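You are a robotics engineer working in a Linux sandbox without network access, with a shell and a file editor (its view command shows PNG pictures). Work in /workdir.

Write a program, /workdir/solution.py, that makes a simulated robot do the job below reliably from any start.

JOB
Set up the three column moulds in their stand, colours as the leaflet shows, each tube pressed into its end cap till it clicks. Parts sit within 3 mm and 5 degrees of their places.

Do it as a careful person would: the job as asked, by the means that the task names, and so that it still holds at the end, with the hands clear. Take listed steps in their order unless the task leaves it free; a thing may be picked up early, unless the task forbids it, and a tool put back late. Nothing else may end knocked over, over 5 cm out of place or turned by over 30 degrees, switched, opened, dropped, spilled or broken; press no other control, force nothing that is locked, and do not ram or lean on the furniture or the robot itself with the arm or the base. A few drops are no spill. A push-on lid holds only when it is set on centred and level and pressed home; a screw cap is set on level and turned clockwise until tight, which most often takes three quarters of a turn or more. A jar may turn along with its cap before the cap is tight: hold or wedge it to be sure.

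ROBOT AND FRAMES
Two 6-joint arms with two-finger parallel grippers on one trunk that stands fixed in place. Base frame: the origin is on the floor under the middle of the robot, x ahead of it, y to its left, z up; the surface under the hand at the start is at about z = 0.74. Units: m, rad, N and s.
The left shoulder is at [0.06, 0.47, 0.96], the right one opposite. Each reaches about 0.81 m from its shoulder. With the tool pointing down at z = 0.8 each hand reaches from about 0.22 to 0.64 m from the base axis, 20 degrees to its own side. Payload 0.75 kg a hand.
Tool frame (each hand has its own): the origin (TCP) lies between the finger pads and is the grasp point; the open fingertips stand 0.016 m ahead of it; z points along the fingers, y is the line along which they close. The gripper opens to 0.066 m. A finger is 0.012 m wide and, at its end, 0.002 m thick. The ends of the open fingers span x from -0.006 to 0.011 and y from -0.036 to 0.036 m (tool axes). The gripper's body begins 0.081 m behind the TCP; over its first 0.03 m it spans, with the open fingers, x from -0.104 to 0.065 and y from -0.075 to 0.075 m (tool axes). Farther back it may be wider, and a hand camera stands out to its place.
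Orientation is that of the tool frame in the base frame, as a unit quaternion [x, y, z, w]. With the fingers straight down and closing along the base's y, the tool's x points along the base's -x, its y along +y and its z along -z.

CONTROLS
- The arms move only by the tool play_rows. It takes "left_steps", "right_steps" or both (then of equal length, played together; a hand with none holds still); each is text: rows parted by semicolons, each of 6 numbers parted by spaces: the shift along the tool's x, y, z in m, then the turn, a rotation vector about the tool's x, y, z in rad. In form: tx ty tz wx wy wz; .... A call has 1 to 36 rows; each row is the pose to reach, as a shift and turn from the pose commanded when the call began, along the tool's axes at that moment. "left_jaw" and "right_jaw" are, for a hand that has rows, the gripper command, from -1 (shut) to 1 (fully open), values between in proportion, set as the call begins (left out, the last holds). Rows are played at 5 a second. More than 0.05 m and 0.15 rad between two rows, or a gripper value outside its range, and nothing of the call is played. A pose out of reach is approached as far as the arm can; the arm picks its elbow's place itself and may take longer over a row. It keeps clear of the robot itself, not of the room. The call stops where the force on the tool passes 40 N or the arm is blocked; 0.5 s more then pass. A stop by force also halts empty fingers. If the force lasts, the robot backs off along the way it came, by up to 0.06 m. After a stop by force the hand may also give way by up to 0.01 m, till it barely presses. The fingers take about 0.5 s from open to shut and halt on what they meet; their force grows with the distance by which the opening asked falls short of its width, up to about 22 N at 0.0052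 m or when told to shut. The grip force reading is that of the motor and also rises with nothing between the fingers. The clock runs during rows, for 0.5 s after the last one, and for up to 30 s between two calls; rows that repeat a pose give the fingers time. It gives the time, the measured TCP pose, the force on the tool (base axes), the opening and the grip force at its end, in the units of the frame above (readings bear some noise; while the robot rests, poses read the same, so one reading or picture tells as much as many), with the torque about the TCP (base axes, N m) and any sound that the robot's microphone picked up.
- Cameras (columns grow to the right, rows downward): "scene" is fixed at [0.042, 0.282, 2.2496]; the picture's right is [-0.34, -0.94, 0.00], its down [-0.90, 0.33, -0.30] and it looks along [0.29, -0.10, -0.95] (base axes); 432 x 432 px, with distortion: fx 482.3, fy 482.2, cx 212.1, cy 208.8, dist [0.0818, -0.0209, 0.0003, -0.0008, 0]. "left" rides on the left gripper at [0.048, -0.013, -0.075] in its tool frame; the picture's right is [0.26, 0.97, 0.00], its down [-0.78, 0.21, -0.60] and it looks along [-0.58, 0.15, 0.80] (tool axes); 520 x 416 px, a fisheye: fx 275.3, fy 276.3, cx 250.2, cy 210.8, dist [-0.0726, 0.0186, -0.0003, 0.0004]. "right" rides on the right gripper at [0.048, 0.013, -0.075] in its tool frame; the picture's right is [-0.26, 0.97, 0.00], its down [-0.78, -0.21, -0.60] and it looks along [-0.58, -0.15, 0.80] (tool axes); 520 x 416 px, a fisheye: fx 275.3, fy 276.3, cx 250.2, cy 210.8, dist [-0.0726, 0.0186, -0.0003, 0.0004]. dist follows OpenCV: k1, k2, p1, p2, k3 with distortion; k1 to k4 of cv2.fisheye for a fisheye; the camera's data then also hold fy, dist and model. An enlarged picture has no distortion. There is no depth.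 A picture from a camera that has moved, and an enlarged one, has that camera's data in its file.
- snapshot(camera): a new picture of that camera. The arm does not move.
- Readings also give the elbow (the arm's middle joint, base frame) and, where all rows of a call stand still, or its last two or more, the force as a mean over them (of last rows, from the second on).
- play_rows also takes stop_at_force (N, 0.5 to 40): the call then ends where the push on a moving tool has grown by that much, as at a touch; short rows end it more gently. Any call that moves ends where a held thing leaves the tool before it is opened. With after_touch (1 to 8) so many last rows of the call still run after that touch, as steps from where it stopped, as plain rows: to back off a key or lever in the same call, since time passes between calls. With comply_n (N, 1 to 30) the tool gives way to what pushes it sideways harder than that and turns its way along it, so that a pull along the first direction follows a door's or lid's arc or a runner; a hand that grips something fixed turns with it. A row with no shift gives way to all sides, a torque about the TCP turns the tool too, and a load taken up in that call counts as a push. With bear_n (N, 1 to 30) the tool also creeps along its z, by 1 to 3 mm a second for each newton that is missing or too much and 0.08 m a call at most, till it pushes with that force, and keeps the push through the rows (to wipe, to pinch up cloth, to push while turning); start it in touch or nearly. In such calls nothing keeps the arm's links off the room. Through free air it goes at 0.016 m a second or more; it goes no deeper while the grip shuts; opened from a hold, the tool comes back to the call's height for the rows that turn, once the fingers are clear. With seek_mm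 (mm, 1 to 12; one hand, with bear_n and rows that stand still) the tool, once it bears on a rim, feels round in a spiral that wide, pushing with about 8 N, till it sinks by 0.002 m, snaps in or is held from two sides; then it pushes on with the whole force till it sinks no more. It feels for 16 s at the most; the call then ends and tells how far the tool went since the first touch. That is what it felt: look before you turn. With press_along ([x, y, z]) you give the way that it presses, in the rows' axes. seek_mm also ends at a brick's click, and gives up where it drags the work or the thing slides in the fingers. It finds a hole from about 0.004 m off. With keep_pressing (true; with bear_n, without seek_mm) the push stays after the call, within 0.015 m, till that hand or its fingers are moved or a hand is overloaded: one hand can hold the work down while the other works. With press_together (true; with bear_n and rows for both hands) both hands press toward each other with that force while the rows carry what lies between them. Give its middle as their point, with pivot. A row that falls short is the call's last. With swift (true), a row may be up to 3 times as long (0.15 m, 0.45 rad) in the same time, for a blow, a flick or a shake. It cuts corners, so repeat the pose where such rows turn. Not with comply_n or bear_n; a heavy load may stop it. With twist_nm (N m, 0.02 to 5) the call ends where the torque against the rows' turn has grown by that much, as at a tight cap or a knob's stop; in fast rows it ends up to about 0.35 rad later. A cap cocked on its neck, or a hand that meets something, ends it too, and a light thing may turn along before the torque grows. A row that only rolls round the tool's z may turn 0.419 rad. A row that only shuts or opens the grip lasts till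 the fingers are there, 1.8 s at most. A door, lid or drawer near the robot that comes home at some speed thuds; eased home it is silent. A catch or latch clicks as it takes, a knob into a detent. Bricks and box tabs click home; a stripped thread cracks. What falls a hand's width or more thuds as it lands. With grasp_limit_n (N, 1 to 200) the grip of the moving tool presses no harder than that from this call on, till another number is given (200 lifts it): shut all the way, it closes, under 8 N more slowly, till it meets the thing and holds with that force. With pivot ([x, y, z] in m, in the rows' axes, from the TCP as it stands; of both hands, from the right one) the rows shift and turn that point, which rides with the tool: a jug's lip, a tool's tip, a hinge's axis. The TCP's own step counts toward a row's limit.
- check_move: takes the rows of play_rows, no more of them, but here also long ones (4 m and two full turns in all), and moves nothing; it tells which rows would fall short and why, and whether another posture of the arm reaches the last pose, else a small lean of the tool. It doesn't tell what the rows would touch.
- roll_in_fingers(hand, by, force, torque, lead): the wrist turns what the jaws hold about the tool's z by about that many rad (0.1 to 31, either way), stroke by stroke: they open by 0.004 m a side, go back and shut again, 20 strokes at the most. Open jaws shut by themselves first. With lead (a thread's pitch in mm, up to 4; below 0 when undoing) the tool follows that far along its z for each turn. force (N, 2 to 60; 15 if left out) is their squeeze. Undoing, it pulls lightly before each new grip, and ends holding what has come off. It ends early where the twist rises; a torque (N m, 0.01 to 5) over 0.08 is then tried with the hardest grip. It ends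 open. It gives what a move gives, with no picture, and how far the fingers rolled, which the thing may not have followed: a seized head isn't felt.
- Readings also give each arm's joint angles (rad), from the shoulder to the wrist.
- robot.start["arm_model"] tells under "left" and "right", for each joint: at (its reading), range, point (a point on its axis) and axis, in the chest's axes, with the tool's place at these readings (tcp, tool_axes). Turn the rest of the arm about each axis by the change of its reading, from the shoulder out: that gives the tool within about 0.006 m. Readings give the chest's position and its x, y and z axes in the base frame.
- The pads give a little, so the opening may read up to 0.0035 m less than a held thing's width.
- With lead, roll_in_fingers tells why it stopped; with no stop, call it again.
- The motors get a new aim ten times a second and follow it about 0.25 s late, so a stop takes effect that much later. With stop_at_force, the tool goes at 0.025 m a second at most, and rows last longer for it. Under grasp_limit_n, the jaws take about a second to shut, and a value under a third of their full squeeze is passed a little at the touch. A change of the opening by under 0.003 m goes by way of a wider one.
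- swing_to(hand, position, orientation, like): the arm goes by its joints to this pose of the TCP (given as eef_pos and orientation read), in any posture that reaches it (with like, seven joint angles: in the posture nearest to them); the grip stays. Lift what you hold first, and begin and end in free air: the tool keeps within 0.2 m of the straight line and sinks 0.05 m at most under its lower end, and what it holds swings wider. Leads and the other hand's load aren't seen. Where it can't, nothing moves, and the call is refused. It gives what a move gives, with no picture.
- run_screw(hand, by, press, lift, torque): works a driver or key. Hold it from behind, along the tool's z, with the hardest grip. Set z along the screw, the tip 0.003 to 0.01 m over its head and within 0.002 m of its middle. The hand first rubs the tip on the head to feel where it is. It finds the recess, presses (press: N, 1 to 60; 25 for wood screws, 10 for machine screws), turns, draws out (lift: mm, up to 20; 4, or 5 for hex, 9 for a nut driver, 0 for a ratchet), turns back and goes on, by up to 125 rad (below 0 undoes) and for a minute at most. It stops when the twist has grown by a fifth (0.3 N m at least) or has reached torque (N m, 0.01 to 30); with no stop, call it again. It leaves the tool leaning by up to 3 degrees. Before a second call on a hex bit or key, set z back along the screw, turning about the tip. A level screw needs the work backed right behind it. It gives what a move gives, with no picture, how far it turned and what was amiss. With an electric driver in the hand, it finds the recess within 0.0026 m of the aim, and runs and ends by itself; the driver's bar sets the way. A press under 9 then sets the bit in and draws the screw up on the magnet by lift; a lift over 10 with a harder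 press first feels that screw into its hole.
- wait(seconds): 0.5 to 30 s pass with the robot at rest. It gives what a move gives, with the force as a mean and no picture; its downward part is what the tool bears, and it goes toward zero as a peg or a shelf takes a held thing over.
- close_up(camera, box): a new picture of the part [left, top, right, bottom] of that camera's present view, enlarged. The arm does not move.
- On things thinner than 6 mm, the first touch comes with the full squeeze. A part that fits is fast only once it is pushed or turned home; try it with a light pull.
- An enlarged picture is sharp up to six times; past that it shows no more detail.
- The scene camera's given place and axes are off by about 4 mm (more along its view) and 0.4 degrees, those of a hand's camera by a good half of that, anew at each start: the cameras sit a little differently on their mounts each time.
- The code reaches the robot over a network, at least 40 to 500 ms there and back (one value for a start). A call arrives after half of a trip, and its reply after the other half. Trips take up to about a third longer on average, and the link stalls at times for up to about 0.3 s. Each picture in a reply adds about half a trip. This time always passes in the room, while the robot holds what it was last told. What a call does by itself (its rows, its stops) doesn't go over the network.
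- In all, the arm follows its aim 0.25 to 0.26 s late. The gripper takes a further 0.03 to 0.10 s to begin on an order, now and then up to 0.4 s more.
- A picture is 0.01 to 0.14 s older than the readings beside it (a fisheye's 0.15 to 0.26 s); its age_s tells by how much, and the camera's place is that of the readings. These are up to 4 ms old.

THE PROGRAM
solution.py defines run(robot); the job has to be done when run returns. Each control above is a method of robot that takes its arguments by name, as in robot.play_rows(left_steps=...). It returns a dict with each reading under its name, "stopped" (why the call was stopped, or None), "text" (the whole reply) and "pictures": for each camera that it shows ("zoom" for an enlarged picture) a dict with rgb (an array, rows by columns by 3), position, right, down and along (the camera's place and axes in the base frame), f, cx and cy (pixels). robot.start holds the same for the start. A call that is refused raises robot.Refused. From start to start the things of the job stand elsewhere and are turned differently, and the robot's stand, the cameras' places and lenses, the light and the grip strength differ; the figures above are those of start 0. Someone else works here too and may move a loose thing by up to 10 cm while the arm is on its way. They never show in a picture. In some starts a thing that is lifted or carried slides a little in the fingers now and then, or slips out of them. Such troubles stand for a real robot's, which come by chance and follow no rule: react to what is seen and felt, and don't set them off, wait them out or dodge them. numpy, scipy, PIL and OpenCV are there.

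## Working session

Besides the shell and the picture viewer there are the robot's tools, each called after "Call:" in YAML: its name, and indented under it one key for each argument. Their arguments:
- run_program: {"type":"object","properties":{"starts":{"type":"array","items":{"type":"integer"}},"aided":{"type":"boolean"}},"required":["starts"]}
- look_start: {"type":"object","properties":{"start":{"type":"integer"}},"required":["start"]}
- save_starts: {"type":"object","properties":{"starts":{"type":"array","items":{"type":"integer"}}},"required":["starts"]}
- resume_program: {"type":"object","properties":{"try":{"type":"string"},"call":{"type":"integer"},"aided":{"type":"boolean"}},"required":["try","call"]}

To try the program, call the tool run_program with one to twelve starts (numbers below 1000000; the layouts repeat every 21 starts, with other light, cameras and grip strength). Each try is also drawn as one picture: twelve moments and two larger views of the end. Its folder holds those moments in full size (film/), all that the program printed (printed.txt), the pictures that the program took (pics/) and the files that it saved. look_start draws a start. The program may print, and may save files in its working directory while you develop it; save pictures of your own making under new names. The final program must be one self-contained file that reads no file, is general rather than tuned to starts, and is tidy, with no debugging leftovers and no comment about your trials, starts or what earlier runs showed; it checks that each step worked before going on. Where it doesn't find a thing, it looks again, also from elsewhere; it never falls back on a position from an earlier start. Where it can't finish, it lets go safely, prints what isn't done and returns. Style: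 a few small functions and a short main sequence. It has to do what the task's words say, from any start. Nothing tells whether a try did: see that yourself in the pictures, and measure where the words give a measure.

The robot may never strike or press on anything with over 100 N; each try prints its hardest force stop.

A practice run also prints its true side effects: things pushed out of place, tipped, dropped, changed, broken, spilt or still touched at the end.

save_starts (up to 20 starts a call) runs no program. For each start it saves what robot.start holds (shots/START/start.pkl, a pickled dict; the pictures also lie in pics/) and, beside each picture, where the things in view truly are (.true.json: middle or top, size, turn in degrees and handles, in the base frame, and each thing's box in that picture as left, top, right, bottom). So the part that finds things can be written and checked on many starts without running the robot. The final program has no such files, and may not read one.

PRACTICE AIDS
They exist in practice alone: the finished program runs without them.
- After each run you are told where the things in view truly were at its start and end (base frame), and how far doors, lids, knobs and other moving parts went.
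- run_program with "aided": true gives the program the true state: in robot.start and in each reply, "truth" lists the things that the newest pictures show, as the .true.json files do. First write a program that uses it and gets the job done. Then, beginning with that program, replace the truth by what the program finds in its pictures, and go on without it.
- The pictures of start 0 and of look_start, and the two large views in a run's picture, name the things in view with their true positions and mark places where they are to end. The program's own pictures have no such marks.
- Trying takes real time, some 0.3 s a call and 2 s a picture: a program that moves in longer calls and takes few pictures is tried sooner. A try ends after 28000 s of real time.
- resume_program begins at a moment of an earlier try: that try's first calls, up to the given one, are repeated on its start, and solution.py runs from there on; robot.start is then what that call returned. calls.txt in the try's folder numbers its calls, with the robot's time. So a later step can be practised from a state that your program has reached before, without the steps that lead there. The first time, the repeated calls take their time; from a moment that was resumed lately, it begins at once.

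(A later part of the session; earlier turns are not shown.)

```bash
cd /workdir && cat src/c_arm.py src/d_bench.py
```

```text
# ---------------------------------------------------------------- arms

UPPER_ARM, ELBOW_CRANK, FOREARM, HAND = 0.3059, 0.1974, 0.3, 0.1997
OPEN = 0.066
WIDTH = {"cap": 0.057, "guide": 0.055, "tube": 0.053, "rod": 0.008, "yoke": 0.022}  # where the fingers hold a part
# How far each joint stays behind its command: always, and for each metre of lever that the hand's weight has on it.
FRICTION, DRAG, SAG = np.array([[2.3, 4.8, 6.4, 3, 3.5, 5.3], [0, 31, 0, 0, 0, 0], [0, 52, 22, 94, 16, 0]]) / 1000
EASY_JOINTS = np.array([1, 0, 1, 0.5, 1, 0])
FLAW_SIZES = np.r_[0.015, 0.015, 0.02, 0.05, 0.05, 0.05, loose(0.01, 0.003, 0.004), 0.02, 0.02, 0.02]
PARKED = np.array([1.45, -0.45, 1.9, 0, 1.55, 0])
CAMERA_AXES = np.array([[0.256, 0.9666, 0], [-0.7757, 0.2054, -0.5967], [-0.5768, 0.153, 0.8025]]).T
FINGER = np.array([(x, y, 16 - back) for back in (0, 8, 16, 26, 36, 48, 61, 74)
                   for x in np.linspace(max(-1 - 0.37 * back, -25), min(9 + 0.35 * back, 31), 2 + back // 18)
                   for y in (0.094 * back, min(2.5 + 0.44 * back, 27))]) * MM
HOUSING = np.vstack([block((-20, 25), (-77, 77), (-100, -70)), block((38, 66), (-27, 27), (-94, -70)),
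                     block((-112, -88), (-25, 25), (-125, -100)), block((-88, -40), (-25, 25), (-142, -112)),
                     block((-42, 30), (-36, 36), (-235, -100), 24)]) * MM
SLEEVE = block((-24, 24), (-28, 28), (0, 290), 48) * MM


def hand_points(opening):
    finger = FINGER + Y * opening / 2
    return np.vstack([finger, finger * (1, -1, 1), HOUSING])


class Arm:
    """One arm. Joint angles are as the motors read them; poses are true ones, by what its camera has taught."""

    def __init__(self, robot, name):
        self.robot, self.name, self.side = robot, name, 1 if name == "left" else -1
        self.shoulder = np.add(robot.start["arm_model"][name]["point"][1], robot.start["chest position"])
        self.parked = PARKED * (self.side, 1, 1, 1, 1, 1)
        mirror = np.diag([1, self.side, 1])
        axes = mirror @ CAMERA_AXES * (self.side, 1, 1)
        self.mount = shift(mirror @ (0.048, -0.013, -0.075)) @ turn(Rotation.from_matrix(axes).as_rotvec())
        self.sightings, self.flaws = [], np.zeros(len(FLAW_SIZES))
        self.friction, self.opening, self.clicked = FRICTION, OPEN, False
        self.other = self.held = self.grip = self.source = None
        self.read(robot.start)
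        self.command = self.q - SAG * self.levers(self.q)

    def links(self, q):
        """The poses of elbow and tool for ideal joints."""
        q = np.moveaxis(q, -1, 0)
        elbow = shift(self.shoulder) @ turn(Z, q[0]) @ turn(Y, q[1] + ELBOW_CRANK) @ shift(Z * UPPER_ARM) @ turn(Y, q[2] - ELBOW_CRANK)
        return elbow, elbow @ shift(Z * FOREARM) @ turn(Z, q[3]) @ turn(Y, q[4]) @ turn(Z, q[5]) @ shift(Z * HAND)

    def tool(self, q=None, flaws=None):
        q, flaws = self.q if q is None else q, self.flaws if flaws is None else flaws
        return shift(flaws[6:9]) @ self.links(q + flaws[:6])[1] @ motion(flaws[9:], 0 * Z)

    def jacobian(self, q, point=np.eye(4)):
        poses = self.tool(q + 1e-5 * np.eye(7, 6)) @ point
        return difference(poses[:6], poses[6]).T / 1e-5

    def levers(self, q):
        heights = (self.tool(q[..., None, :] + 1e-5 * np.eye(7, 6)) @ shift(Z * -0.12))[..., 2, 3]
        return (heights[..., 6:] - heights[..., :6]) / 1e-5

    def solve(self, poses):
        """The joint angles for tool poses; NaN where the arm does not get there."""
        poses = shift(-self.flaws[6:9]) @ poses @ inv(motion(self.flaws[9:], 0 * Z))
        x, y, z = np.moveaxis(poses[..., :3, 3] - HAND * poses[..., :3, 2] - self.shoulder, -1, 0)
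        bend = np.arccos(np.clip((x * x + y * y + z * z - UPPER_ARM ** 2 - FOREARM ** 2) / (2 * UPPER_ARM * FOREARM), -1, 1))
        waist = np.arctan2(y, x)
        lift = np.arctan2(np.hypot(x, y), z) - np.arctan2(FOREARM * np.sin(bend), UPPER_ARM + FOREARM * np.cos(bend))
        m = turn(Y, -lift - bend) @ turn(Z, -waist) @ poses
        twist, pitch, roll = np.arctan2(m[..., 1, 2], m[..., 0, 2]), np.arccos(m[..., 2, 2].clip(-1, 1)), np.arctan2(m[..., 2, 1], -m[..., 2, 0])
        fine = ((bend > 0.2) & (bend < 2.5) & (np.hypot(x, y) > 0.19) & (lift < 1.39) & (abs(twist) < 2.9) & (abs(roll) < 3)
                & (pitch > 0.15) & (pitch < np.where(abs(roll) < 1.8, 2, 1.65)))
        q = np.stack([waist, lift - ELBOW_CRANK, bend + ELBOW_CRANK, twist, pitch, roll], -1) - self.flaws[:6]
        return np.where(fine[..., None], q, np.nan)

    def learn(self, camera_pose):
        """Fits the arm's flaws to the places where its camera was seen to be."""
        self.sightings = [s for s in self.sightings if abs(s[0] - self.q).max() > 0.1] + [(self.q, camera_pose @ inv(self.mount))]
        DEV.note("sight", self.name, self.q, camera_pose @ inv(self.mount))  #DEV
        postures, seen = map(np.array, zip(*self.sightings))

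        def misses(flaws):
            return np.append(difference(self.tool(postures, flaws), seen) / loose(0.001, 0.004), flaws / FLAW_SIZES)
        now = misses(self.flaws)
        slopes = np.stack([(misses(self.flaws + 1e-5 * e) - now) / 1e-5 for e in np.eye(len(self.flaws))], 1)
        self.flaws = self.flaws - np.linalg.lstsq(slopes, now, rcond=None)[0]

    def body(self, q, opening=None):
        """Points on hand and forearm, for one or many postures."""
        elbow = shift(self.flaws[6:9]) @ self.links(q + self.flaws[:6])[0]
        return np.concatenate([apply(self.tool(q), hand_points(opening or self.opening)), apply(elbow, SLEEVE)], -2)

    def screens(self, q, width):
        """The hand as things that hide others."""
        fingers = self.tool(q) @ shift(X * 0.003) @ turn(Z, np.array([0, np.pi])) @ shift(Y * width / 2)
        return [Thing("palm", "black", self.tool(q)), *(Thing("finger", "black", pose) for pose in fingers)]

    def look(self, centre, radius):
        return close_up(self.robot, self.name, self.tool() @ self.mount, centre, radius)

    def read(self, reply):
        q = np.delete(reply[self.name + "_joint angles"], 2) * (-self.side, 1, 1, -self.side, 1, -self.side)
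        miss = reply[self.name + "_eef_pos"] - self.links(q)[1][:3, 3]
        slopes = self.jacobian(q)[:3]
        self.q = q + slopes.T @ np.linalg.solve(slopes @ slopes.T + 0.02 * np.eye(3), miss)
        self.width = reply[self.name + "_gripper_width"]
        self.clicked |= any(sound in reply["text"].partition("heard:")[2] for sound in ("snap", "click"))

    def play(self, commands, **options):
        """Sends joint commands as rows, split where they would be too long."""
        rows = [self.command]
        for q in commands:
            step = difference(self.links(q)[1], self.links(rows[-1])[1])
            rows += list(np.linspace(rows[-1], q, int(max(norm(step[:3]) / 0.047, norm(step[3:]) / 0.145)) + 2)[1:])
        for k in range(1, len(rows), 36):
            steps = inv(self.links(self.command)[1]) @ self.links(np.array(rows[k:k + 36]))[1]
            text = ";".join(" ".join(f"{v:.6f}" for v in difference(step, np.eye(4))) for step in steps)
            reply = self.robot.play_rows(**{self.name + "_steps": text}, **options)
            self.read(reply)
            self.other.read(reply)
            self.command = rows[k:k + 36][-1]
            short = "out of reach" in reply["text"]
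            if reply["stopped"] or short:
                self.command = self.q if reply["stopped"] else self.q - SAG * self.levers(self.q)
            self.check_grip()
            if reply["stopped"] or short:
                raise Setback(f"the {self.name} arm was {reply['stopped'] or 'at the end of its reach'}")

    def check_grip(self):
        part = self.held
        if part:
            part.pose = self.tool() @ self.grip
        if part and self.width < 0.4 * WIDTH[part.kind]:
            part.pose = self.held = None
            self.jaws(self.opening)
            raise Slip(f"the {part} has left the fingers")

    def follow(self, path, free=True, **options):
        """Goes through the postures, each joint led by its friction; where the way is free it learns from its miss."""
        leads = [np.zeros(6)]
        for step in np.diff([self.q, *path], axis=0):
            leads.append(np.where(abs(step) > 0.0003, np.sign(step), leads[-1]))
        begin = self.q  #DEV
        levers = self.levers(np.array(path))
        resting = path - SAG * levers
        commands = resting + leads[1:] * (self.friction + DRAG * levers)
        self.play([*commands, commands[-1], commands[-1], resting[-1]], **options)
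        miss = (path[-1] - self.q).clip(-0.02, 0.02)
        DEV.note("follow", self.name, path[-1], path[-1] - begin, miss, resting[-1] - path[-1], self.friction + DRAG * levers[-1], difference(self.tool(), self.tool(path[-1])), free)  #DEV
        if free:
            self.command = self.command - miss * (0.4, 0.55, 0.3, 0.3, 0.3, 0.3)
            self.friction = (self.friction + leads[-1] * miss * (0.1, 0.25, 0.06, 0.03, 0.06, 0.03)).clip(-0.2 * DRAG, 0.03)

    def towards(self, pose, point=np.eye(4), spin=1.0, q=None):
        """The nearest posture that brings a point of the tool to the pose; spin weighs its turn about the vertical."""
        q = self.q if q is None else q
        weight = np.array([1, 1, 1, 0.1, 0.1, 0.1 * spin])
        for _ in range(4):
            slopes, miss = self.jacobian(q, point) * weight[:, None], weight * offset(pose, self.tool(q) @ point, spin)
            q = q + np.linalg.solve(slopes.T @ slopes + 2e-4 * np.eye(6), slopes.T @ miss)
        return q

    def line(self, pose, point, spin, pace):
        """The postures that take a point of the tool straight to the pose."""
        begin, path = self.tool() @ point, [self.q]
        step = offset(pose, begin, spin)
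        for part in np.linspace(0, 1, int(max(norm(step[:3]) / pace, norm(step[3:5]) / 0.06)) + 2)[1:]:
            path.append(self.towards(motion(step * part, begin[:3, 3]) @ begin, point, spin, path[-1]))
        return np.array(path[1:])

    def slide(self, pose, point=np.eye(4), spin=1.0, pace=0.012, **options):
        self.follow(self.line(pose, point, spin, pace), **options)

    def wriggle(self, mouth, spin, width):
        """Lowers what it holds into the mouth, circling by the easy joints alone so that it finds its way in."""
        rows, corners = np.arange(33), [self.q, *(self.towards(shift(Z * z) @ mouth, self.grip, spin) for z in (0.001, -0.0075))]
        path = np.stack([np.interp(rows, (-1, 3, 24), joint) for joint in np.transpose(corners)], 1)
        sweep = np.interp(rows, (2, 6, 28, 32), (0, 0.6 * width, width, 0)) * (0.65 * np.exp(0.8j * rows) + 0.35 * np.exp(0.35j * rows))
        slopes = self.jacobian(path[-1], self.grip)[:3] * EASY_JOINTS
        easy = slopes.T @ inv(slopes @ slopes.T + 0.0003 * np.eye(3))
        self.follow(path + np.c_[sweep.real, sweep.imag] @ easy.T[:2] * EASY_JOINTS, free=False)

    def rise(self, height, inward=0.0):
        self.slide(shift(Z * height + inward * unit((self.shoulder - self.tool()[:3, 3]) * (1, 1, 0))) @ self.tool())

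    def settle(self, pose, point=np.eye(4), spin=1.0, within=0.001, tries=4):
        """Moves a point of the tool to the pose, again and again till the readings agree."""
        for _ in range(tries):
            miss = offset(pose, self.tool() @ point, spin)
            if norm(miss * (1, 1, 0.35, 0.03, 0.03, 0.03 * spin)) < within:
                return
            self.slide(pose, point, spin)

    def jaws(self, opening):
        self.opening = opening or self.opening
        self.play([self.command] * 3, **{self.name + "_jaw": float(np.clip(2 * opening / OPEN - 1, -1, 1))})


# ---------------------------------------------------------------- the bench as the scene camera shows it

PAINTS = ("purple", "teal", "yellow")
BOARD_FROM_STAND = shift((-0.07, 0, 0))
BENCH_MIDDLE, TABLE_SPAN = np.array([0.52, 0.05, TABLE_Z]), (0.33, 0.63)
TRUNK = Thing("trunk", "black", shift(X * 0.06))
LEAFLET_LEAN = 1.03
SEAT = {"cap": 10.2, "yoke": 68.2, "tube": 14.2, "rod": 14.2, "guide": 116.4}  # mm over the stand's foot
LYING = {"cap": np.pi / 2, "guide": np.pi / 2, "tube": 1.545, "rod": 1.69}  # tilt of a part on its side


class Bench:
    """What stands where."""

    def __init__(self, robot):
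        self.robot, self.camera = robot, View(robot.start["pictures"]["scene"]).pose
        self.arms = left, right = Arm(robot, "left"), Arm(robot, "right")
        left.other, right.other = right, left
        self.stand, self.board, self.leaflet = Thing("stand", "wooden"), Thing("board", "green"), Thing("leaflet", "white")
        self.parts = [Thing("yoke", "wooden"), *(Thing(*name) for name in [("cap", "orange"), ("tube", "white")] * 3),
                      *(Thing(kind, colour) for kind in ("guide", "rod") for colour in PAINTS)]
        self.setbacks, self.dice = 0, np.random.default_rng(0)

    def whim(self):
        """A random cost that grows with each setback, so that the next try goes another way."""
        return self.dice.uniform(0, min(3, self.setbacks) / 2)

    def things(self, *without):
        held = [arm.held for arm in self.arms]
        return [t for t in (self.stand, self.board, self.leaflet, *self.parts) if t.pose is not None and t not in (*without, *held)]

    def missing(self):
        return [t for t in (self.stand, self.leaflet, *self.parts) if t.pose is None]

    def fixture(self):
        """The stand with all that is seated in it."""
        return replace(self.stand, riders=[t.at(inv(self.stand.pose) @ t.pose) for t in self.parts if t.slot is not None])

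    def screens(self, *without):
        """All that may hide something, the hands and what they hold included."""
        things = [t for t in (self.stand, *self.parts) if t.pose is not None and t not in without]
        return things + [screen for arm in self.arms for screen in arm.screens(arm.q, arm.width)]

    def look(self, centre, radius):
        return close_up(self.robot, "scene", self.camera, np.asarray(centre, float), radius)

    def seat(self, kind, slot):
        """Where a part belongs; slots count from the left."""
        return self.stand.pose @ shift(np.array([0, (1 - slot) * PITCH, SEAT[kind]]) * MM)

    def rested(self, thing, way=Z):
        """The thing's pose, moved along the way onto whatever is under it."""
        points = surface(thing)
        floor = np.full(len(points), {"stand": BOARD_Z, "yoke": BOARD_Z + 0.01, "leaflet": BOARD_Z}.get(thing.kind, TABLE_Z))
        for fixture in (self.board, self.stand) if thing.kind in SEAT else ():
            plate = SHAPES[fixture.kind][0]
            over = (abs(apply(inv(fixture.pose), points)[:, :2]) / MM + 5 < plate.size).all(1)
            floor[over] = floor[over].clip(BOARD_Z + plate.z1 * MM)
        return shift(way / way[2] * (floor - points[:, 2]).max()) @ thing.pose


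def attitudes(kind, upset):
    """The ways in which a thing may stand, or lie when upset."""
    if kind == "leaflet":
        return turn(Z, np.arange(-0.5, 0.51, 0.03)) @ turn(Y, -LEAFLET_LEAN)
    if kind not in ROUND:
        return turn(Z, np.arange(-1.56, 1.6, 0.03) if upset else np.arange(-0.21, 0.22, 0.03))
    return [np.eye(4), turn(Y, np.pi), *turn(Z, np.arange(48) * np.pi / 24) @ turn(Y, LYING[kind])] if upset else [np.eye(4)]


def candidates(bench, view, thing, upset):
    """Scored poses at which the thing's outline and colour show in a wide view, outside the known things."""
    mask, step = view.mask(thing.colour), 0.08 if thing.kind in ROUND else 0.2
    pixels = np.argwhere(mask)[:, ::-1]
    for known in bench.things(bench.board, *[bench.stand] * upset):
        covered = hidden(known, view.on_level(pixels, TABLE_Z), view.eye, -3)
        mask[tuple(pixels[covered].T[::-1])], pixels = 0, pixels[~covered]
    level = BOARD_Z + (0.015 if upset else HEIGHT[thing.kind] * MM / 2)
    cells, counts = np.unique(np.round(view.on_level(pixels, level)[:, :2] / step) * step, axis=0, return_counts=True)
    middle = BENCH_MIDDLE if bench.stand.pose is None else bench.stand.middle + X * 0.04
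    cells = cells[(counts > 25) & (abs(cells - middle[:2]) - step / 2 < TABLE_SPAN).all(1)]
    scored = [(0, shift((*cell, level) - thing.at(a).middle) @ a) for cell in cells for a in attitudes(thing.kind, upset)]
    for spread, grain in ((0.6 * step, 0.003), (0.015, 0.0015)):
        scored = match(view, thing, [pose for _, pose in scored], spread, mask=mask, grain=grain)[:30]
        scored = [(score, bench.rested(thing.at(pose), pose[:3, 3] - view.eye)) for score, pose in scored]
    return [(score, pose) for score, pose in scored if (abs(thing.at(pose).middle - middle)[:2] < TABLE_SPAN).all()]


def inspect(bench, look, thing, spot, upset):
    """Fits the thing in a close view of the spot; the fit counts only as far as the thing's colour fills it."""
    def rest(pose):
        return bench.rested(thing.at(pose), spot - view.eye)

    def fitted(pose, sway):
        for reaches in ((8, 8, 5, 5, 3), (3, 2, 1.5)):
            pose, *_ = fit = refine(view, thing.at(pose), (0.03, 0.03, 0.0002, sway, sway, 0.2), screens, rest(pose), reaches)
        return fit

    view = look(spot, 0.03 + 1.2 * extent(thing.kind))
    mask, screens = view.mask(thing.colour), [t for t in bench.things() if t.kind in ROUND]
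    poses = [shift(spot - thing.at(a).middle) @ a for a in attitudes(thing.kind, upset)]
    for spread, keep in ((0.5 * extent(thing.kind), 12), (0.012, 8)):
        poses = [rest(pose) for _, pose in match(view, thing, poses, spread, screens, mask, 0.002)[:keep]]
    best = max((fitted(pose, 0.03 if upset or thing.kind not in SEAT else 0.002) for pose in poses), key=lambda fit: fit.count)
    if thing.kind in ("cap", "guide", "yoke") and tilt(best.pose) < 0.1:
        leaning = max((fitted(motion(v, thing.at(best.pose).middle) @ best.pose, 0.2) for v in leans(0.27)), key=lambda fit: fit.count)
        best = leaning if leaning.share > best.share + 0.12 else best
    ground = view.on_level(np.indices(mask.shape)[::-1, ::3, ::3].reshape(2, -1).T, TABLE_Z)
    inside, around = (hidden(thing.at(best.pose), ground, view.eye, skin) for skin in (0, -8))
    filled = np.subtract(*(mask[::3, ::3].ravel()[area].sum() / (area.sum() + 1) for area in (inside, around & ~inside)))
    best = best._replace(share=best.share * min(1, filled / (0.6 if upset else 0.04 if thing.colour == "white" else 0.3)))
    DEV.fit(view, thing.at(poses[0]), best, screens)  #DEV
    DEV.say("inspect", thing, best, "filled %.2f" % filled)  #DEV
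    return best


def search(bench, look, thing, views, upset):
    """Gives the thing a pose if the wide views show it."""
    scored = [s for view in views for s in candidates(bench, view, thing, upset)]
    best, taken, tried = Fit(None, 0.52), [t.middle for t in bench.things() if t.kind in ROUND], []
    for _, pose in sorted(scored, key=lambda s: -s[0]):
        spot = thing.at(pose).middle
        if best.share < 0.7 and len(tried) < 6 and all(norm(spot - other) > 0.03 for other in tried + taken):
            tried.append(spot)
            best = max(best, inspect(bench, look, thing, spot, upset), key=lambda fit: fit.share)
    thing.pose = best.pose


def level_camera(bench):
    """The stand is level on its board, which tells how the scene camera is off."""
    view = bench.look(bench.stand.middle, 0.19)
    seen = locate(view, bench.stand, loose(0.03, 0.1), 0.01).pose
    bench.stand.pose = shift((*seen[:2, 3], BOARD_Z)) @ turn(Z, np.arctan2(-seen[0, 1], seen[1, 1]))
    bench.camera[:], bench.board.pose = bench.stand.pose @ inv(seen) @ bench.camera, bench.stand.pose @ BOARD_FROM_STAND


def outlooks(bench):
    """Yields a way to look and where to: with the scene camera past the parked arms, then with the hands' cameras."""
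    for waist in (PARKED[0], 2.0, -0.3):
        park(bench, waist)
        yield bench.look, [BENCH_MIDDLE + (x, y, 0) for x in (-0.16, 0.16) for y in (-0.43, 0, 0.43)]
    for arm in (arm for arm in bench.arms if arm.sightings):
        for spot in (apply(bench.board.pose, np.array([x, arm.side * y, 0])) for y in (0.45, 0.15) for x in (-0.1, 0.15)):
            travel(bench, arm, max(vantages(bench, arm, spot, (0.38,)), key=lambda q: arm.tool(q)[2, 3], default=arm.q))
            yield arm.look, [spot]
        park(bench)


def survey(bench):
    """Looks for every thing that has no pose, from one outlook after another."""
    for look, spots in outlooks(bench) if bench.missing() else ():
        views = [look(spot, 0.32) for spot in spots]
        for upset in (False, True):
            in_vain = []
            for thing in bench.missing():
                if str(thing) not in in_vain and (thing is bench.stand or bench.stand.pose is not None):
                    search(bench, look, thing, views, upset)
                if thing.pose is None:
                    in_vain.append(str(thing))
                elif thing is bench.stand:
                    level_camera(bench)
        DEV.say("SURVEY missing", *bench.missing())  #DEV
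        if not bench.missing():
            return
    if bench.leaflet.pose is None:
        raise Setback(f"the {bench.missing()[0]} is not to be seen")


def read_leaflet(bench):
    """The colours of the moulds from left to right, as the leaflet's view from above shows them."""
    moulds = apply(bench.leaflet.pose, np.array([block((-97, -77), (y - 10, y + 10), (0, 0), 1) for y in (-130, -151, -172)]) * MM)
    view = bench.look(moulds.mean((0, 1)), 0.09)
    r, g, b = cv2.split(np.log(cv2.remap(cv2.blur(view.rgb, (3, 3)), np.float32(view.project(moulds)), None, cv2.INTER_LINEAR) + 5.0))
    signs = {"purple": b - g + 0.5 * (r - g), "teal": g - r, "yellow": np.minimum(r, g) - b}
    order = {np.percentile(sign, 88, axis=1).argmax(): colour for colour, sign in signs.items()}
    DEV.say("leaflet", {c: np.percentile(s, 88, axis=1).round(2).tolist() for c, s in signs.items()})  #DEV
    if len(order) < 3:
        raise Setback("the leaflet's colours can't be read")
    return [order[slot] for slot in range(3)]
```

```bash
cd /workdir && cat src/e_plan.py
```

```text
# ---------------------------------------------------------------- planning

# Ways to hold a part: place on it (y, z in mm), mm ahead of the TCP, least and most degrees off its axis, cost.
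HOLDS = {"cap": [(0, 19, 8, 0, 56, 0), (0, 6, 8, 128, 144, 1)],
         "guide": [(0, 17.5, 8, 0, 48, 0), (0, 11.5, 8, 128, 144, 1)],
         "tube": [(0, 102, 5, 0, 64, 0), (0, 84, 4, 56, 104, 1), (0, 26, 4, 88, 136, 2)],
         "rod": [(0, 132, 4, 24, 80, 0), (0, 105, 12, 48, 96, 2), (0, 45, 10, 64, 144, 3)],
         "yoke": [(y, 8, 8, 0, 48, 0) for y in (-PITCH / 2, PITCH / 2)]}
# What a part goes into or over on its way down, and how high over its seat it is when it gets there.
GATES = {"cap": [("stand", 0.0078)], "yoke": [("stand", 0.021)], "tube": [("yoke", 0.066), ("cap", 0.02)],
         "rod": [("tube", 0.11)], "guide": [("rod", 0.042), ("tube", 0.008)]}
RISE, HOVER = 0.04, 0.006
Plan = namedtuple("Plan", "cost arm hold pick_spin put_spin goal")


def gape(part):
    return min(OPEN, WIDTH[part.kind] + 0.024)


def room(things, points):
    """How much room the points have to the things and the table."""
    low, high = points.reshape(-1, 3).min(0), points.reshape(-1, 3).max(0)
    near = [t for t in things if t.kind not in ROUND or norm(t.middle - t.middle.clip(low, high)) < 0.11]
    return np.minimum(distance([TRUNK, *near], points), points[..., 2] - TABLE_Z)


def strain(q):
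    """How awkward postures are; infinite if they are out of reach."""
    _, lift, elbow, twist, pitch, roll = np.moveaxis(q, -1, 0)
    cost = (np.exp((0.7 - elbow) / 0.14) + np.exp((elbow - 2.6) / 0.1) + np.exp((lift - 1.15) / 0.03) + np.exp((0.27 - pitch) / 0.08)
            + 0.15 * twist ** 2 + 0.06 * roll ** 2 + np.exp((abs(roll) - 2.9) / 0.06))
    return np.nan_to_num(cost, nan=np.inf)


def crowding(things, arm, q, opening):
    """How near the arm comes to things in these postures; infinite if it would touch."""
    gaps = room(things, arm.body(q, opening))
    gaps[..., 2 * len(FINGER):] -= 0.006
    return np.where(gaps.min(-1) < -0.001, np.inf, 0.5 * np.exp(-gaps / 0.004).sum(-1))


def holds(kind):
    for y, z, ahead, least, most, cost in HOLDS[kind]:
        for lean in {k * a for a in range(least, most + 1, 8) for k in (-1, 1)}:
            hold = shift((0, y * MM, z * MM)) @ turn(Y, np.pi - np.radians(lean)) @ shift((-4 * MM, 0, -ahead * MM))
            yield hold, cost + ((abs(lean) - 24) / 60) ** 2


def headroom(bench, part, pose):
    """How far straight up from the pose the part is free to be carried."""
    free = bench.seat(part.kind, 1)[2, 3] + GATES[part.kind][0][1] + 0.02
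    in_stand = min(norm((bench.seat(part.kind, slot) - pose)[:2, 3]) for slot in range(3)) < 0.015
    return max(RISE, in_stand * (free - pose[2, 3]))


def plan_move(bench, arm, part, start, goal):
    """The best way for the arm to take the part from the start and lower it into the goal."""
    things = bench.things(part)
    spins = turn(Z, np.arange(0, 2 * np.pi, np.pi / 18 if part.kind in ROUND else np.pi))
    ends = [shift(np.outer((0, 0.5, 1), Z * headroom(bench, part, pose)))[:, None] @ pose @ spins for pose in (start, shift(Z * 0.002) @ goal)]
    options = []
    for hold, cost in holds(part.kind):
        postures = np.array([arm.solve(poses @ hold) for poses in ends])
        costs = strain(postures).max(1) + (cost + bench.whim()) / 2
        options.append((costs.min(1).sum(), hold, postures, costs))
    best = Plan(np.inf, arm, None, None, None, goal)
    for bound, hold, postures, costs in sorted(options, key=lambda option: option[0]):
        if bound >= best.cost:
            break
        for q, cost in zip(postures, costs):
            cost[cost < np.inf] += crowding(things, arm, q[:, cost < np.inf], gape(part)).max(0)
        if costs.min(1).sum() < best.cost:
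            best = Plan(costs.min(1).sum(), arm, hold, *spins[costs.argmin(1)], goal)
    return best


def free_poses(bench, part, arms, attitude, count):
    """A few empty places on the board for the part in that attitude, handy for the arms."""
    spots = apply(bench.board.pose, block((-118, 118), (-390, 390), (0, 0), 20) * MM)
    centred = shift(-part.at(attitude).middle * (1, 1, 0)) @ attitude
    ground = spots[:, None] + surface(part.at(centred))[::2] * (1, 1, 0)
    on_board = (abs(apply(inv(bench.board.pose), ground)[..., :2]) / MM < SHAPES["board"][0].size).all((1, 2))
    battens = Thing("battens", "wooden", bench.board.pose @ shift((-0.085, 0, 0)))
    space = distance([battens, *bench.things(part, bench.board)], ground + Z * 0.004).min(1)
    cost = np.max([abs(norm((spots - arm.shoulder)[:, :2], axis=1) - 0.45) for arm in arms], axis=0) + 0.2 * np.exp(-space / 0.02)
    chosen = []
    for k in np.argsort(cost):
        if on_board[k] and space[k] > 0.01 and len(chosen) < count and all(norm(spots[k] - spot) > 0.04 for spot in chosen):
            chosen.append(spots[k])
    return [bench.rested(part.at(shift(spot) @ centred)) for spot in chosen]


def plan_next(bench, part, goal):
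    """The part's next move: into its goal, else upright to where a hand can take it on, else laid so that it can be stood up."""
    def best(plans):
        return min(plans, key=lambda plan: plan.cost, default=Plan(np.inf, *[None] * 5))

    def by_way_of(pose, onward):
        plan = plan_move(bench, near, part, part.pose, pose)
        return plan._replace(cost=plan.cost + 3 + onward(pose).cost) if plan.cost < np.inf else plan

    def finish(pose):
        return best(plan_move(bench, arm, part, pose, goal) for arm in bench.arms)

    def stand_up(pose):
        return best(plan_move(bench, near, part, pose, upright) for upright in free_poses(bench, part, [near], np.eye(4), 2))

    near, far = (min(bench.arms, key=lambda arm: norm(arm.shoulder - pose[:3, 3])) for pose in (part.pose, goal))
    plan = finish(part.pose) if tilt(part.pose) < 0.7 else best([])
    if plan.cost > 5 and part.kind in ROUND:
        plan = best([plan, *(by_way_of(pose, finish) for pose in free_poses(bench, part, (near, far), np.eye(4), 4))])
    if plan.cost == np.inf and part.kind in ROUND:
        lying = turn(Z, np.arange(8) * np.pi / 4) @ turn(Y, LYING[part.kind])
        plan = best(by_way_of(pose, stand_up) for attitude in lying for pose in free_poses(bench, part, [near], attitude, 2))
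    if plan.cost == np.inf:
        raise Setback(f"no hand can take the {part} where it is")
    DEV.say("plan", part, plan)  #DEV
    return plan


def spaced(arm, corners, easing):
    """Postures along the way through the corners, a row apart; at both ends the steps grow and shrink by the easing."""
    tools = arm.tool(corners)
    lengths = [max(norm(difference(a, b)[:3]) / 0.034, norm(p - q) / 0.15, 0.01) for a, b, p, q in zip(tools, tools[1:], corners, corners[1:])]
    marks = np.r_[0, np.cumsum(lengths)]
    steps = np.minimum(1, easing * np.minimum(k := np.arange(1, int(marks[-1] + 1 / easing) + 1), k[::-1]))
    return np.stack([np.interp(np.cumsum(steps) / steps.sum() * marks[-1], marks, joint) for joint in corners.T], 1)


def travel(bench, arm, goal):
    """Takes the arm, with what it holds, to a posture by the shortest of some detours that is clear."""
    if abs(goal - arm.q).max() < 0.03:
        return
    things, other = bench.things(), cKDTree(arm.other.body(arm.other.q))
    load = surface(arm.held.at(arm.grip)) if arm.held else np.zeros((1, 3))

    def gaps(path):
        points = np.concatenate([arm.body(path), apply(arm.tool(path), load)], 1)
        return np.minimum(room(things, points).min(1), other.query(points[:, ::3], distance_upper_bound=0.08)[0].min(1) - 0.03)

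    def detours(q):
        inward = -np.array([np.cos(q[0]), np.sin(q[0]), 0])
        moves = [Z * up + inward * back for up in (0, 0.03, 0.06, 0.1, 0.15, 0.21) for back in (0, 0.05, 0.13) if up or back]
        return [q, *(p for p in arm.solve(shift(moves) @ arm.tool(q)) if abs(p - q).max() < 1.5)]

    ways = [np.array([arm.q, a, b, goal]) for a in detours(arm.q) for b in detours(goal)]
    ends, end_gaps, best = arm.tool(ways[0][::3])[:, None, :3, 3], gaps(ways[0][::3])[:, None], (-np.inf, None)
    for way in sorted(ways, key=lambda way: norm(np.diff(way, axis=0) * (1, 1, 1, 0.3, 0.3, 0.3), axis=1).sum()):
        path = spaced(arm, way, 0.08)
        wanted = (end_gaps - 0.003 + 0.15 * norm(arm.tool(path)[:, :3, 3] - ends, axis=2)).min(0).clip(None, 0.025)
        best = max(best, (((gaps(path) - wanted) / wanted.clip(0.006)).min(), way), key=lambda option: option[0])
        if best[0] >= 0:
            break
    DEV.say("travel", arm.name, "spare %.2f" % best[0])  #DEV
    if best[0] < -0.85:
        raise Setback(f"the {arm.name} arm has no clear way")
    arm.follow(spaced(arm, best[1], 0.3))


def park(bench, waist=PARKED[0]):
    """Lifts the hands over all that may stand on the table and swings them aside."""
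    for arm in sorted(bench.arms, key=lambda arm: -arm.tool()[2, 3]):
        low = TABLE_Z + 0.19 - arm.tool()[2, 3]
        if low > 0:
            arm.rise(low, low / 4)
        travel(bench, arm, np.r_[arm.side * waist, PARKED[1:]])


def vantages(bench, arm, target, ranges, busy=np.full((1, 3), 9.0)):
    """Clear postures in which the arm's camera looks down at the target from one of the ranges."""
    sight = turn(Y, 0.25)[:3, :3] @ unit(-arm.mount[:3, 3])
    bearing = np.arctan2(*(target - arm.shoulder)[1::-1])
    stances = [(lean, 0) for lean in (0.15, 0.3, 0.45, 0.6)] + [(lean, roll) for lean in (0.85, 1.0, 1.15) for roll in (-2.8, 2.8)]
    q = arm.solve(np.array([shift(target) @ turn(Z, bearing + side) @ turn(Y, np.pi - lean) @ turn(Z, roll) @ shift(-arm.mount[:3, 3] - reach * sight)
                            for side in np.arange(-0.75, 0.8, 0.25) for lean, roll in stances for reach in ranges]))
    q = q[strain(q) < 2.5]
    points = arm.body(q, OPEN)[:, ::2]
    return q[(room(bench.things(), points).min(1) > 0.025) & (cKDTree(busy).query(points, distance_upper_bound=0.1)[0].min(1) > 0.065)]


def calibrate(bench, arm):
    """Finds how the hand's camera sits by its fingers, then how the arm's readings are off by views of the stand."""
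    travel(bench, arm.other, arm.other.parked)
    options = vantages(bench, arm, bench.stand.middle, (0.26, 0.33, 0.4))
    chosen = [options[np.argmax(arm.tool(options)[:, 2, 3] - abs(options[:, 5]))]]
    while len(chosen) < 3:
        chosen.append(options[np.argmax(norm(options[:, None] - chosen, axis=2).min(1) - 9 * (options[:, 5] * arm.side < -2))])
    for q in chosen:
        travel(bench, arm, q)
        if not arm.sightings:
            view = close_up(bench.robot, arm.name, arm.mount, 0 * Z, 0.055)
            fingers = Thing("fingers", "black", np.eye(4))
            fit = locate(view, fingers, loose(0.003, 0.002), 0.007, (), depths_and_rolls(view, fingers, 0.06, 0))
            DEV.say("fingers", fit)  #DEV
            arm.mount = inv(fit.pose) @ arm.mount if fit.share > 0.6 else arm.mount
        steady(bench, arm, arm.look(bench.stand.middle, 0.16), rough=True)
    if len(arm.sightings) < 2:
        raise Setback(f"the {arm.name} camera does not find the stand")


def steady(bench, arm, view, rough=False):
    """Corrects the pose of a view of the arm's camera by the stand in it; tells whether the stand was made out."""
    stand, screens = bench.fixture(), [t for t in bench.screens(bench.stand) if t.slot is None]
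    pose = view.pose
    for spread, slack, depth, roll in [(0.045, loose(0.02, 0.1), 0.06, 0.12)] * rough + [(0.01, loose(0.003, 0.01), 0, 0)]:
        fit = locate(View(view.lens, pose), stand, slack, spread, screens, depths_and_rolls(view, stand, depth, roll))
        pose = stand.pose @ inv(fit.pose) @ pose
    DEV.say("steady", view.lens.get("number"), arm.name, "s%.2f n%d" % fit[1:3], difference(pose @ inv(arm.mount), arm.tool()))  #DEV
    if fit.share < 0.45:
        return False
    view.pose = pose
    if fit.count > 100:
        arm.learn(pose)
    return True
```

```bash
cd /workdir && cat src/f_job.py src/z_dev.py build.py
```

```text
# ---------------------------------------------------------------- watching

def best_vantage(bench, watcher, part, postures):
    """The posture from which the watcher sees most of the part, past the other arm in its postures."""
    points = surface(part)
    screens = bench.things(bench.board) + watcher.other.screens(postures[-1], WIDTH[part.kind])
    busy = np.vstack([*watcher.other.body(postures, OPEN), points + Z * 0.03])
    options = vantages(bench, watcher, part.pose[:3, 3], np.add((0.16, 0.2, 0.25, 0.31, 0.39), 0.6 * extent(part.kind)), busy)

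    def merit(q):
        eye = (watcher.tool(q) @ watcher.mount)[:3, 3]
        sight = eye - part.pose[:3, 3]
        effort = 0.04 * norm(q - watcher.q) + 0.05 * strain(q) + 0.15 * bench.whim()
        return visible(screens, points, eye).mean() - 1.5 * norm(sight) - abs(unit(sight)[2] - 0.8) - effort

    DEV.say("vantages", len(options))  #DEV
    return max(options, key=merit, default=watcher.parked)


def both_views(bench, part, centre):
    """The views of both hands' cameras, set right by the stand in them."""
    views = [(arm, arm.look(centre, max(0.1, extent(part.kind)))) for arm in bench.arms]
    return [view for arm, view in views if steady(bench, arm, view)]


def watch(bench, arm, target, mouth):
    """How far the held part is off the target's mouth; each view is first shifted to agree with the target."""
    part = arm.held
    views = both_views(bench, part, (mouth[:3, 3] + part.middle) / 2)
    for view in views * (target is not bench.stand):
        seen = locate(view, target, loose(0.001, 0.005, 0.0003), 0.003, bench.screens(target))
        DEV.say("  target", view.lens.get("number"), target, seen, difference(seen.pose @ inv(target.pose) @ mouth, mouth))  #DEV
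        if seen.share > 0.5:
            view.pose = shift(mouth[:3, 3] - apply(seen.pose @ inv(target.pose), mouth[:3, 3])) @ view.pose
    for spread, variants in ((0.008, leans(0.08)), (0.02, leans(0.15, 0.3))):
        pose = triangulate(views, part, loose(0.003, 0.05), spread, bench.screens(part), variants)
        if pose is not None:
            part.pose, arm.grip = pose, inv(arm.tool()) @ pose
            DEV.say("OFF", part, target.kind, difference(pose, mouth), DEV.true(part))  #DEV
            return offset(pose, mouth, part.kind not in ROUND)
    raise Setback(f"the {part} can't be made out over its place")


def sits(part, seat):
    return part.pose is not None and abs(offset(part.pose, seat) / loose(0.006, 0.055, 0.005 if part.kind == "rod" else 0.002)).max() < 1


def check_seat(bench, part, slot):
    """Looks for the part in the slot and notes it as seated if it sits there; a tube has to have clicked."""
    seat = part.pose = bench.seat(part.kind, slot)
    sway = 0.002 if part.kind == "rod" else 0.05
    pose = triangulate(both_views(bench, part, part.middle), part, loose(0.002, sway), 0.008, bench.screens(part), leans(2 * sway))
    part.pose = pose
    DEV.say("PLACED", part, pose is not None and offset(pose, seat), DEV.true(part.at(seat)))  #DEV
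    if part.kind == "tube" and bench.arms[0].clicked:
        part.pose, part.slot = pose if sits(part, seat) else seat, slot
    elif part.kind != "tube" and sits(part, seat):
        part.slot = slot


def eyed(bench, arm, part, slack, spread, variants=leans()):
    """The part's pose as the camera of the hand over it shows it."""
    view = arm.look((part.middle + arm.tool()[:3, 3]) / 2, 0.03 + extent(part.kind))
    fit = locate(view, part, slack, spread, bench.screens(part), variants)
    DEV.say("eyed", part, fit, difference(fit.pose, part.pose))  #DEV
    if fit.share < 0.5:
        part.pose = None
        raise Setback(f"the {part} is not where it was")
    return fit.pose


# ---------------------------------------------------------------- handling

def take(bench, part, plan):
    """Shuts the hand on the part under it."""
    arm, hold = plan.arm, plan.pick_spin @ plan.hold
    arm.jaws(gape(part))
    part.pose = eyed(bench, arm, part, loose(0.008, 0.1, 0.003), 0.02, leans(0.2) if part.kind in ("cap", "guide") else leans())
    arm.settle(shift(Z * 0.02) @ part.pose @ hold, within=0.002)
    part.pose = eyed(bench, arm, part, loose(0.003, 0.03), 0.004)
    arm.settle(part.pose @ hold, within=0.0015)
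    arm.jaws(0)
    DEV.say("shut %.4f" % arm.width, difference(arm.tool(), part.pose @ hold))  #DEV
    if abs(arm.width + 0.002 - WIDTH[part.kind]) > min(0.007, WIDTH[part.kind] / 2):
        arm.jaws(gape(part))
        raise Setback(f"the fingers have missed the {part}")
    arm.held, arm.grip, arm.source = part, inv(arm.tool()) @ part.pose, (part.pose, arm.q)


def carry(bench, arm, goal, posture):
    """Lifts the held part and brings it over the goal, with the arm near the posture."""
    arm.rise(headroom(bench, arm.held, arm.held.pose))
    travel(bench, arm, arm.towards(shift(Z * headroom(bench, arm.held, goal)) @ goal, arm.grip, q=posture))


def release(arm):
    """Lets go and lifts the fingers clear of the part."""
    arm.follow([arm.q], free=False)
    part, arm.held = arm.held, None
    arm.jaws(gape(part))
    arm.rise(RISE + max(0, surface(part)[:, 2].max() - arm.tool()[2, 3]))


def set_down(arm, pose):
    arm.settle(shift(Z * 0.006) @ pose, arm.grip, within=0.002)
    arm.slide(shift(Z * -0.001) @ pose, arm.grip, pace=0.002, free=False)
    release(arm)


def gates(bench, part, goal, slot):
    """Yields what the part has to go into or over on its way down, each with the part's pose as it gets there."""
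    for kind, height in GATES[part.kind]:
        target = next(t for t in (bench.stand, *bench.parts) if t.kind == kind and (t.slot == slot or kind not in ROUND))
        astray = np.eye(4) if target is bench.stand else target.pose @ inv(bench.seat(kind, target.slot))
        mouth = shift(Z * height) @ goal
        mouth[:2, 3] = apply(astray, mouth[:3, 3])[:2]
        yield target, mouth


def thread(bench, arm, target, mouth):
    """Lines the held part up just over the target's mouth and lowers it till it has gone in."""
    part = arm.held
    spin = 0.3 if part.kind in ROUND else 4
    for width in (0.002, 0.0025, 0.003, 0.002, 0.004, 0.003):
        for _ in range(3):
            arm.settle(shift(Z * HOVER) @ mouth, arm.grip, spin, 0.0013, 3)
            if norm(watch(bench, arm, target, mouth) * (1, 1, 0.1, 0.05, 0.05, 0.12)) < 0.002:
                break
        arm.wriggle(mouth, spin, width)
        miss = watch(bench, arm, target, mouth)
        if miss[2] < -0.002 - norm(miss[3:5]) * WIDTH[part.kind]:
            return
        DEV.say("MISSED", part, target.kind)  #DEV
    raise Setback(f"the {part} does not go into its place")


def push_home(arm, seat):
    """Lowers the held part into its seat and lets go; a tube is pressed harder and harder till it clicks."""
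    for depth in (0.002, 0.006, 0.01, 0.016, 0.024, 0.034):
        arm.slide(shift(Z * -depth) @ seat, arm.grip, 0.3, 0.005, free=False)
        DEV.say("press", depth, offset(arm.tool() @ arm.grip, seat))  #DEV
        if arm.held.kind != "tube" or arm.clicked:
            break
    release(arm)


def insert(bench, arm, goal, slot):
    """Brings the held part down into its seat while the other hand watches."""
    steps = list(gates(bench, arm.held, goal, slot))
    postures = np.array([arm.q, arm.towards(goal, arm.grip), arm.towards(steps[0][1], arm.grip)])
    travel(bench, arm.other, best_vantage(bench, arm.other, arm.held.at(shift(Z * HOVER) @ steps[0][1]), postures))
    watch(bench, arm, *steps[0])
    for target, mouth in steps:
        thread(bench, arm, target, mouth)
    push_home(arm, shift(Z * (goal - mouth)[2, 3]) @ mouth)


def move(bench, part, slot):
    """Takes the part one move on toward its slot."""
    seat = bench.seat(part.kind, slot)
    plan = plan_next(bench, part, seat)
    arm, goal = plan.arm, plan.goal @ plan.put_spin @ inv(plan.pick_spin)
    postures = arm.solve(np.array([shift(Z * rise) @ pose @ plan.pick_spin @ plan.hold for pose, rise in (
        (part.pose, RISE), (part.pose, 0), (goal, headroom(bench, part, goal)), (goal, 0.002))]))
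    if cKDTree(np.vstack(arm.body(postures))).query(arm.other.body(arm.other.q))[0].min() < 0.06:
        travel(bench, arm.other, arm.other.parked)
    travel(bench, arm, postures[0])
    take(bench, part, plan)
    if not sits(part, seat):
        carry(bench, arm, goal, postures[2])
    if plan.goal is not seat:
        return set_down(arm, goal)
    try:
        push_home(arm, part.pose) if sits(part, seat) else insert(bench, arm, goal, slot)
    except Slip:
        arm.rise(RISE)
    check_seat(bench, part, slot)
    if part.pose is None:
        raise Setback(f"the {part} is not in its place")


def let_go(bench):
    """Puts back whatever a hand still holds, and parks the arms."""
    for arm in bench.arms:
        if arm.held:
            travel(bench, arm.other, arm.other.parked)
            with suppress(Slip):
                carry(bench, arm, *arm.source)
                set_down(arm, arm.source[0])
    park(bench)


# ---------------------------------------------------------------- the job

def start_over(bench, spare, slot):
    """Finds all loose parts anew; a spare part that stays missing is looked for in the slot."""
    let_go(bench)
    for part in bench.parts:
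        part.pose = None if part.slot is None else part.pose
    survey(bench)
    for part in [part for part in spare if part.pose is None][:1]:
        for arm in bench.arms:
            travel(bench, arm, best_vantage(bench, arm, part.at(bench.seat(part.kind, slot)), arm.other.q[None]))
        check_seat(bench, part, slot)


def install(bench, spare, slot):
    """Seats one of the spare parts in the slot, starting over after each setback."""
    bench.setbacks, upset = 0, False
    for arm in bench.arms:
        arm.clicked = False
    for _ in range(14):
        try:
            if upset or all(part.pose is None for part in spare):
                start_over(bench, spare, slot)
            else:
                seat = bench.seat(spare[0].kind, slot)
                move(bench, min((part for part in spare if part.pose is not None), key=lambda part: norm((part.pose - seat)[:3, 3])), slot)
            upset = False
        except Setback as setback:
            DEV.say("SETBACK", setback)  #DEV
            print(f"Trying again: {setback}.")
            bench.setbacks, upset = bench.setbacks + 1, True
        DEV.state(bench)  #DEV
        if any(part.slot == slot for part in spare):
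            return
    raise Setback(f"the {spare[0]} could not be put into its place")


def assemble(bench, colours):
    """Seats the parts kind by kind; the slot farthest from where they wait comes first."""
    for kind in SEAT:
        parts = [part for part in bench.parts if part.kind == kind]
        leftward = sum(part.middle[1] - bench.stand.middle[1] for part in parts if part.pose is not None)
        for slot in (1,) if kind == "yoke" else (2, 1, 0) if leftward > 0 else (0, 1, 2):
            if any(part.slot == slot for part in parts): continue  #DEV
            install(bench, [part for part in parts if part.slot is None and (part.colour == colours[slot] or part.colour not in PAINTS)], slot)


def run(robot):
    bench = Bench(robot)
    try:
        survey(bench)
        colours = read_leaflet(bench)
        for arm in bench.arms:
            calibrate(bench, arm)
        survey(bench)
        DEV.state(bench)  #DEV
        assemble(bench, colours)
    except (Setback, robot.Refused) as reason:
        DEV.say("GIVEUP", reason)  #DEV
        print(f"Stopping: {reason}. Not in place: {', '.join(str(part) for part in bench.parts if part.slot is None)}.")
    for _ in range(3):
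        with suppress(Setback, robot.Refused):
            return let_go(bench)


# ---------------------------------------------------------------- development harness
import pickle, time, traceback


class Dev:
    views = 4

    def __init__(self):
        self.log, self.t0, self.n, self.zooms, self.truth, self.clock, self.spent = [], time.time(), 0, 0, [], 0, {}

    def fmt(self, a):
        if isinstance(a, Fit):
            return f"fit[{self.fmt(a.pose)} s{a.share:.2f} n{a.count:.0f}]"
        if isinstance(a, Plan):
            z = a.hold[:3, 2]
            return f"plan[{a.cost:.1f} {a.arm.name} h{a.hold[2, 3] * 1000:.0f} lean{np.degrees(np.arctan2(z[0], -z[2])):.0f} goal {self.fmt(a.goal)}]"
        if isinstance(a, np.ndarray) and a.shape == (4, 4):
            return "(%.1f %.1f %.1f t%.1f)" % (*(a[:3, 3] * 1000), np.degrees(tilt(a)))
        if isinstance(a, np.ndarray) and a.shape == (6,):
            return "<%.1f %.1f %.1f|%.1f %.1f %.1f>" % (*(a[:3] * 1000), *np.degrees(a[3:]))
        return str(a)

    def say(self, *a):
        line = f"#{self.n} z{self.zooms} {self.clock:.0f}s/{time.time() - self.t0:.0f} " + " ".join(map(self.fmt, a))
        with open("trace.txt", "a") as f:
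            f.write(line + "\n")

    def note(self, *a):
        self.log.append((self.n, self.zooms) + a)

    def fit(self, view, thing, best, screens):
        pack = lambda t: (t.kind, t.colour, t.pose, None, [pack(r) for r in t.riders])
        self.note("fit", view.lens.get("number"), view.pose, pack(thing), tuple(best), [pack(t) for t in screens])

    def true(self, thing):
        ts = [t for t in self.truth if t["name"].endswith(thing.kind)]
        t = min(ts, key=lambda t: norm(t["centre"] - thing.middle), default=None)
        return t and f"true({t['centre'][0] * 1000:.0f} {t['centre'][1] * 1000:.0f} {t['centre'][2] * 1000:.0f} t{t['tilt']})"

    def state(self, bench):
        pack = lambda t: (t.pose, t.slot)
        arms = [{k: (bench.parts.index(v) if isinstance(v, Thing) else list(v) if isinstance(v, list) else v) for k, v in vars(a).items() if k not in ("robot", "other")} for a in bench.arms]
        self.note("state", bench.camera, [pack(t) for t in (bench.stand, bench.board, bench.leaflet, *bench.parts)], arms)
        self.say("STATE")
        self.save()

    def restore(self, bench, run, call):
        log = pickle.load(open(f"/workdir/runs/{run}/log.pkl", "rb"))
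        _, _, _, bench.camera, things, arms = [e for e in log if e[2] == "state" and e[0] == call][-1]
        for t, (pose, slot) in zip((bench.stand, bench.board, bench.leaflet, *bench.parts), things):
            t.pose, t.slot = pose, slot
        for a, d in zip(bench.arms, arms):
            vars(a).update(d)
            a.held = None if a.held is None else bench.parts[a.held]
        self.n = call

    def save(self):
        pickle.dump(self.log, open("log.pkl", "wb"))


class Spy:
    def __init__(self, robot):
        self.robot, self.start, self.Refused = robot, dict(robot.start), robot.Refused
        DEV.truth = robot.start.get("truth", [])

    def __getattr__(self, name):
        def call(**k):
            t = time.time()
            r = getattr(self.robot, name)(**k)
            DEV.n += 1
            DEV.spent[name] = DEV.spent.get(name, 0) + time.time() - t
            DEV.truth, DEV.clock = r.get("truth", DEV.truth), r.get("clock", DEV.clock)
            if "zoom" in r.get("pictures", {}):
                DEV.zooms += 1
                r["pictures"]["zoom"]["number"] = DEV.zooms
            DEV.note("call", name, k, {a: b for a, b in r.items() if a != "pictures"})
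            extra = [l for l in r["text"].split("\n") if not l.startswith(("left_", "right_", "clock", "chest", "left joints", "right joints", "stops so far"))]
            if extra and name != "close_up":
                DEV.say("REPLY", name, r["stopped"], extra)
            return r
        return call


def resumed(robot, run, call):
    robot.start = pickle.load(open(f"/workdir/runs/{run}/start.pkl", "rb"))
    pickle.dump(robot.start, open("start.pkl", "wb"))
    bench = Bench(robot)
    DEV.restore(bench, run, call)
    return bench


DEV = Dev()
job = run


def run(robot):
    try:
        spy = Spy(robot)
        if "arm_model" in robot.start and len(robot.start.get("pictures", {})) == 3:
            pickle.dump(robot.start, open("start.pkl", "wb"))
        (globals().get("experiment") or job)(spy)
    except Exception:
        DEV.say(traceback.format_exc())
        print(traceback.format_exc()[-700:])
    finally:
        DEV.say("END", {k: round(v) for k, v in DEV.spent.items()})
        DEV.save()
"""build.py [dev [experiment.py] | final]"""
import sys,glob
mode=sys.argv[1] if len(sys.argv)>1 else 'dev'
s=''.join(open(f).read() for f in sorted(glob.glob('/workdir/src/[a-y]_*.py')))
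lib=s+open('/workdir/src/z_dev.py').read()
open('/workdir/dev/lib.py','w').write(lib)
if mode=='final':
    s=''.join(l for l in s.splitlines(True) if not l.rstrip().endswith('#DEV'));assert 'DEV' not in s
else: s=lib+''.join(open(f).read() for f in sys.argv[2:])
compile(s,'solution.py','exec');open('/workdir/solution.py','w').write(s);print(len(s.splitlines()),'lines')
```

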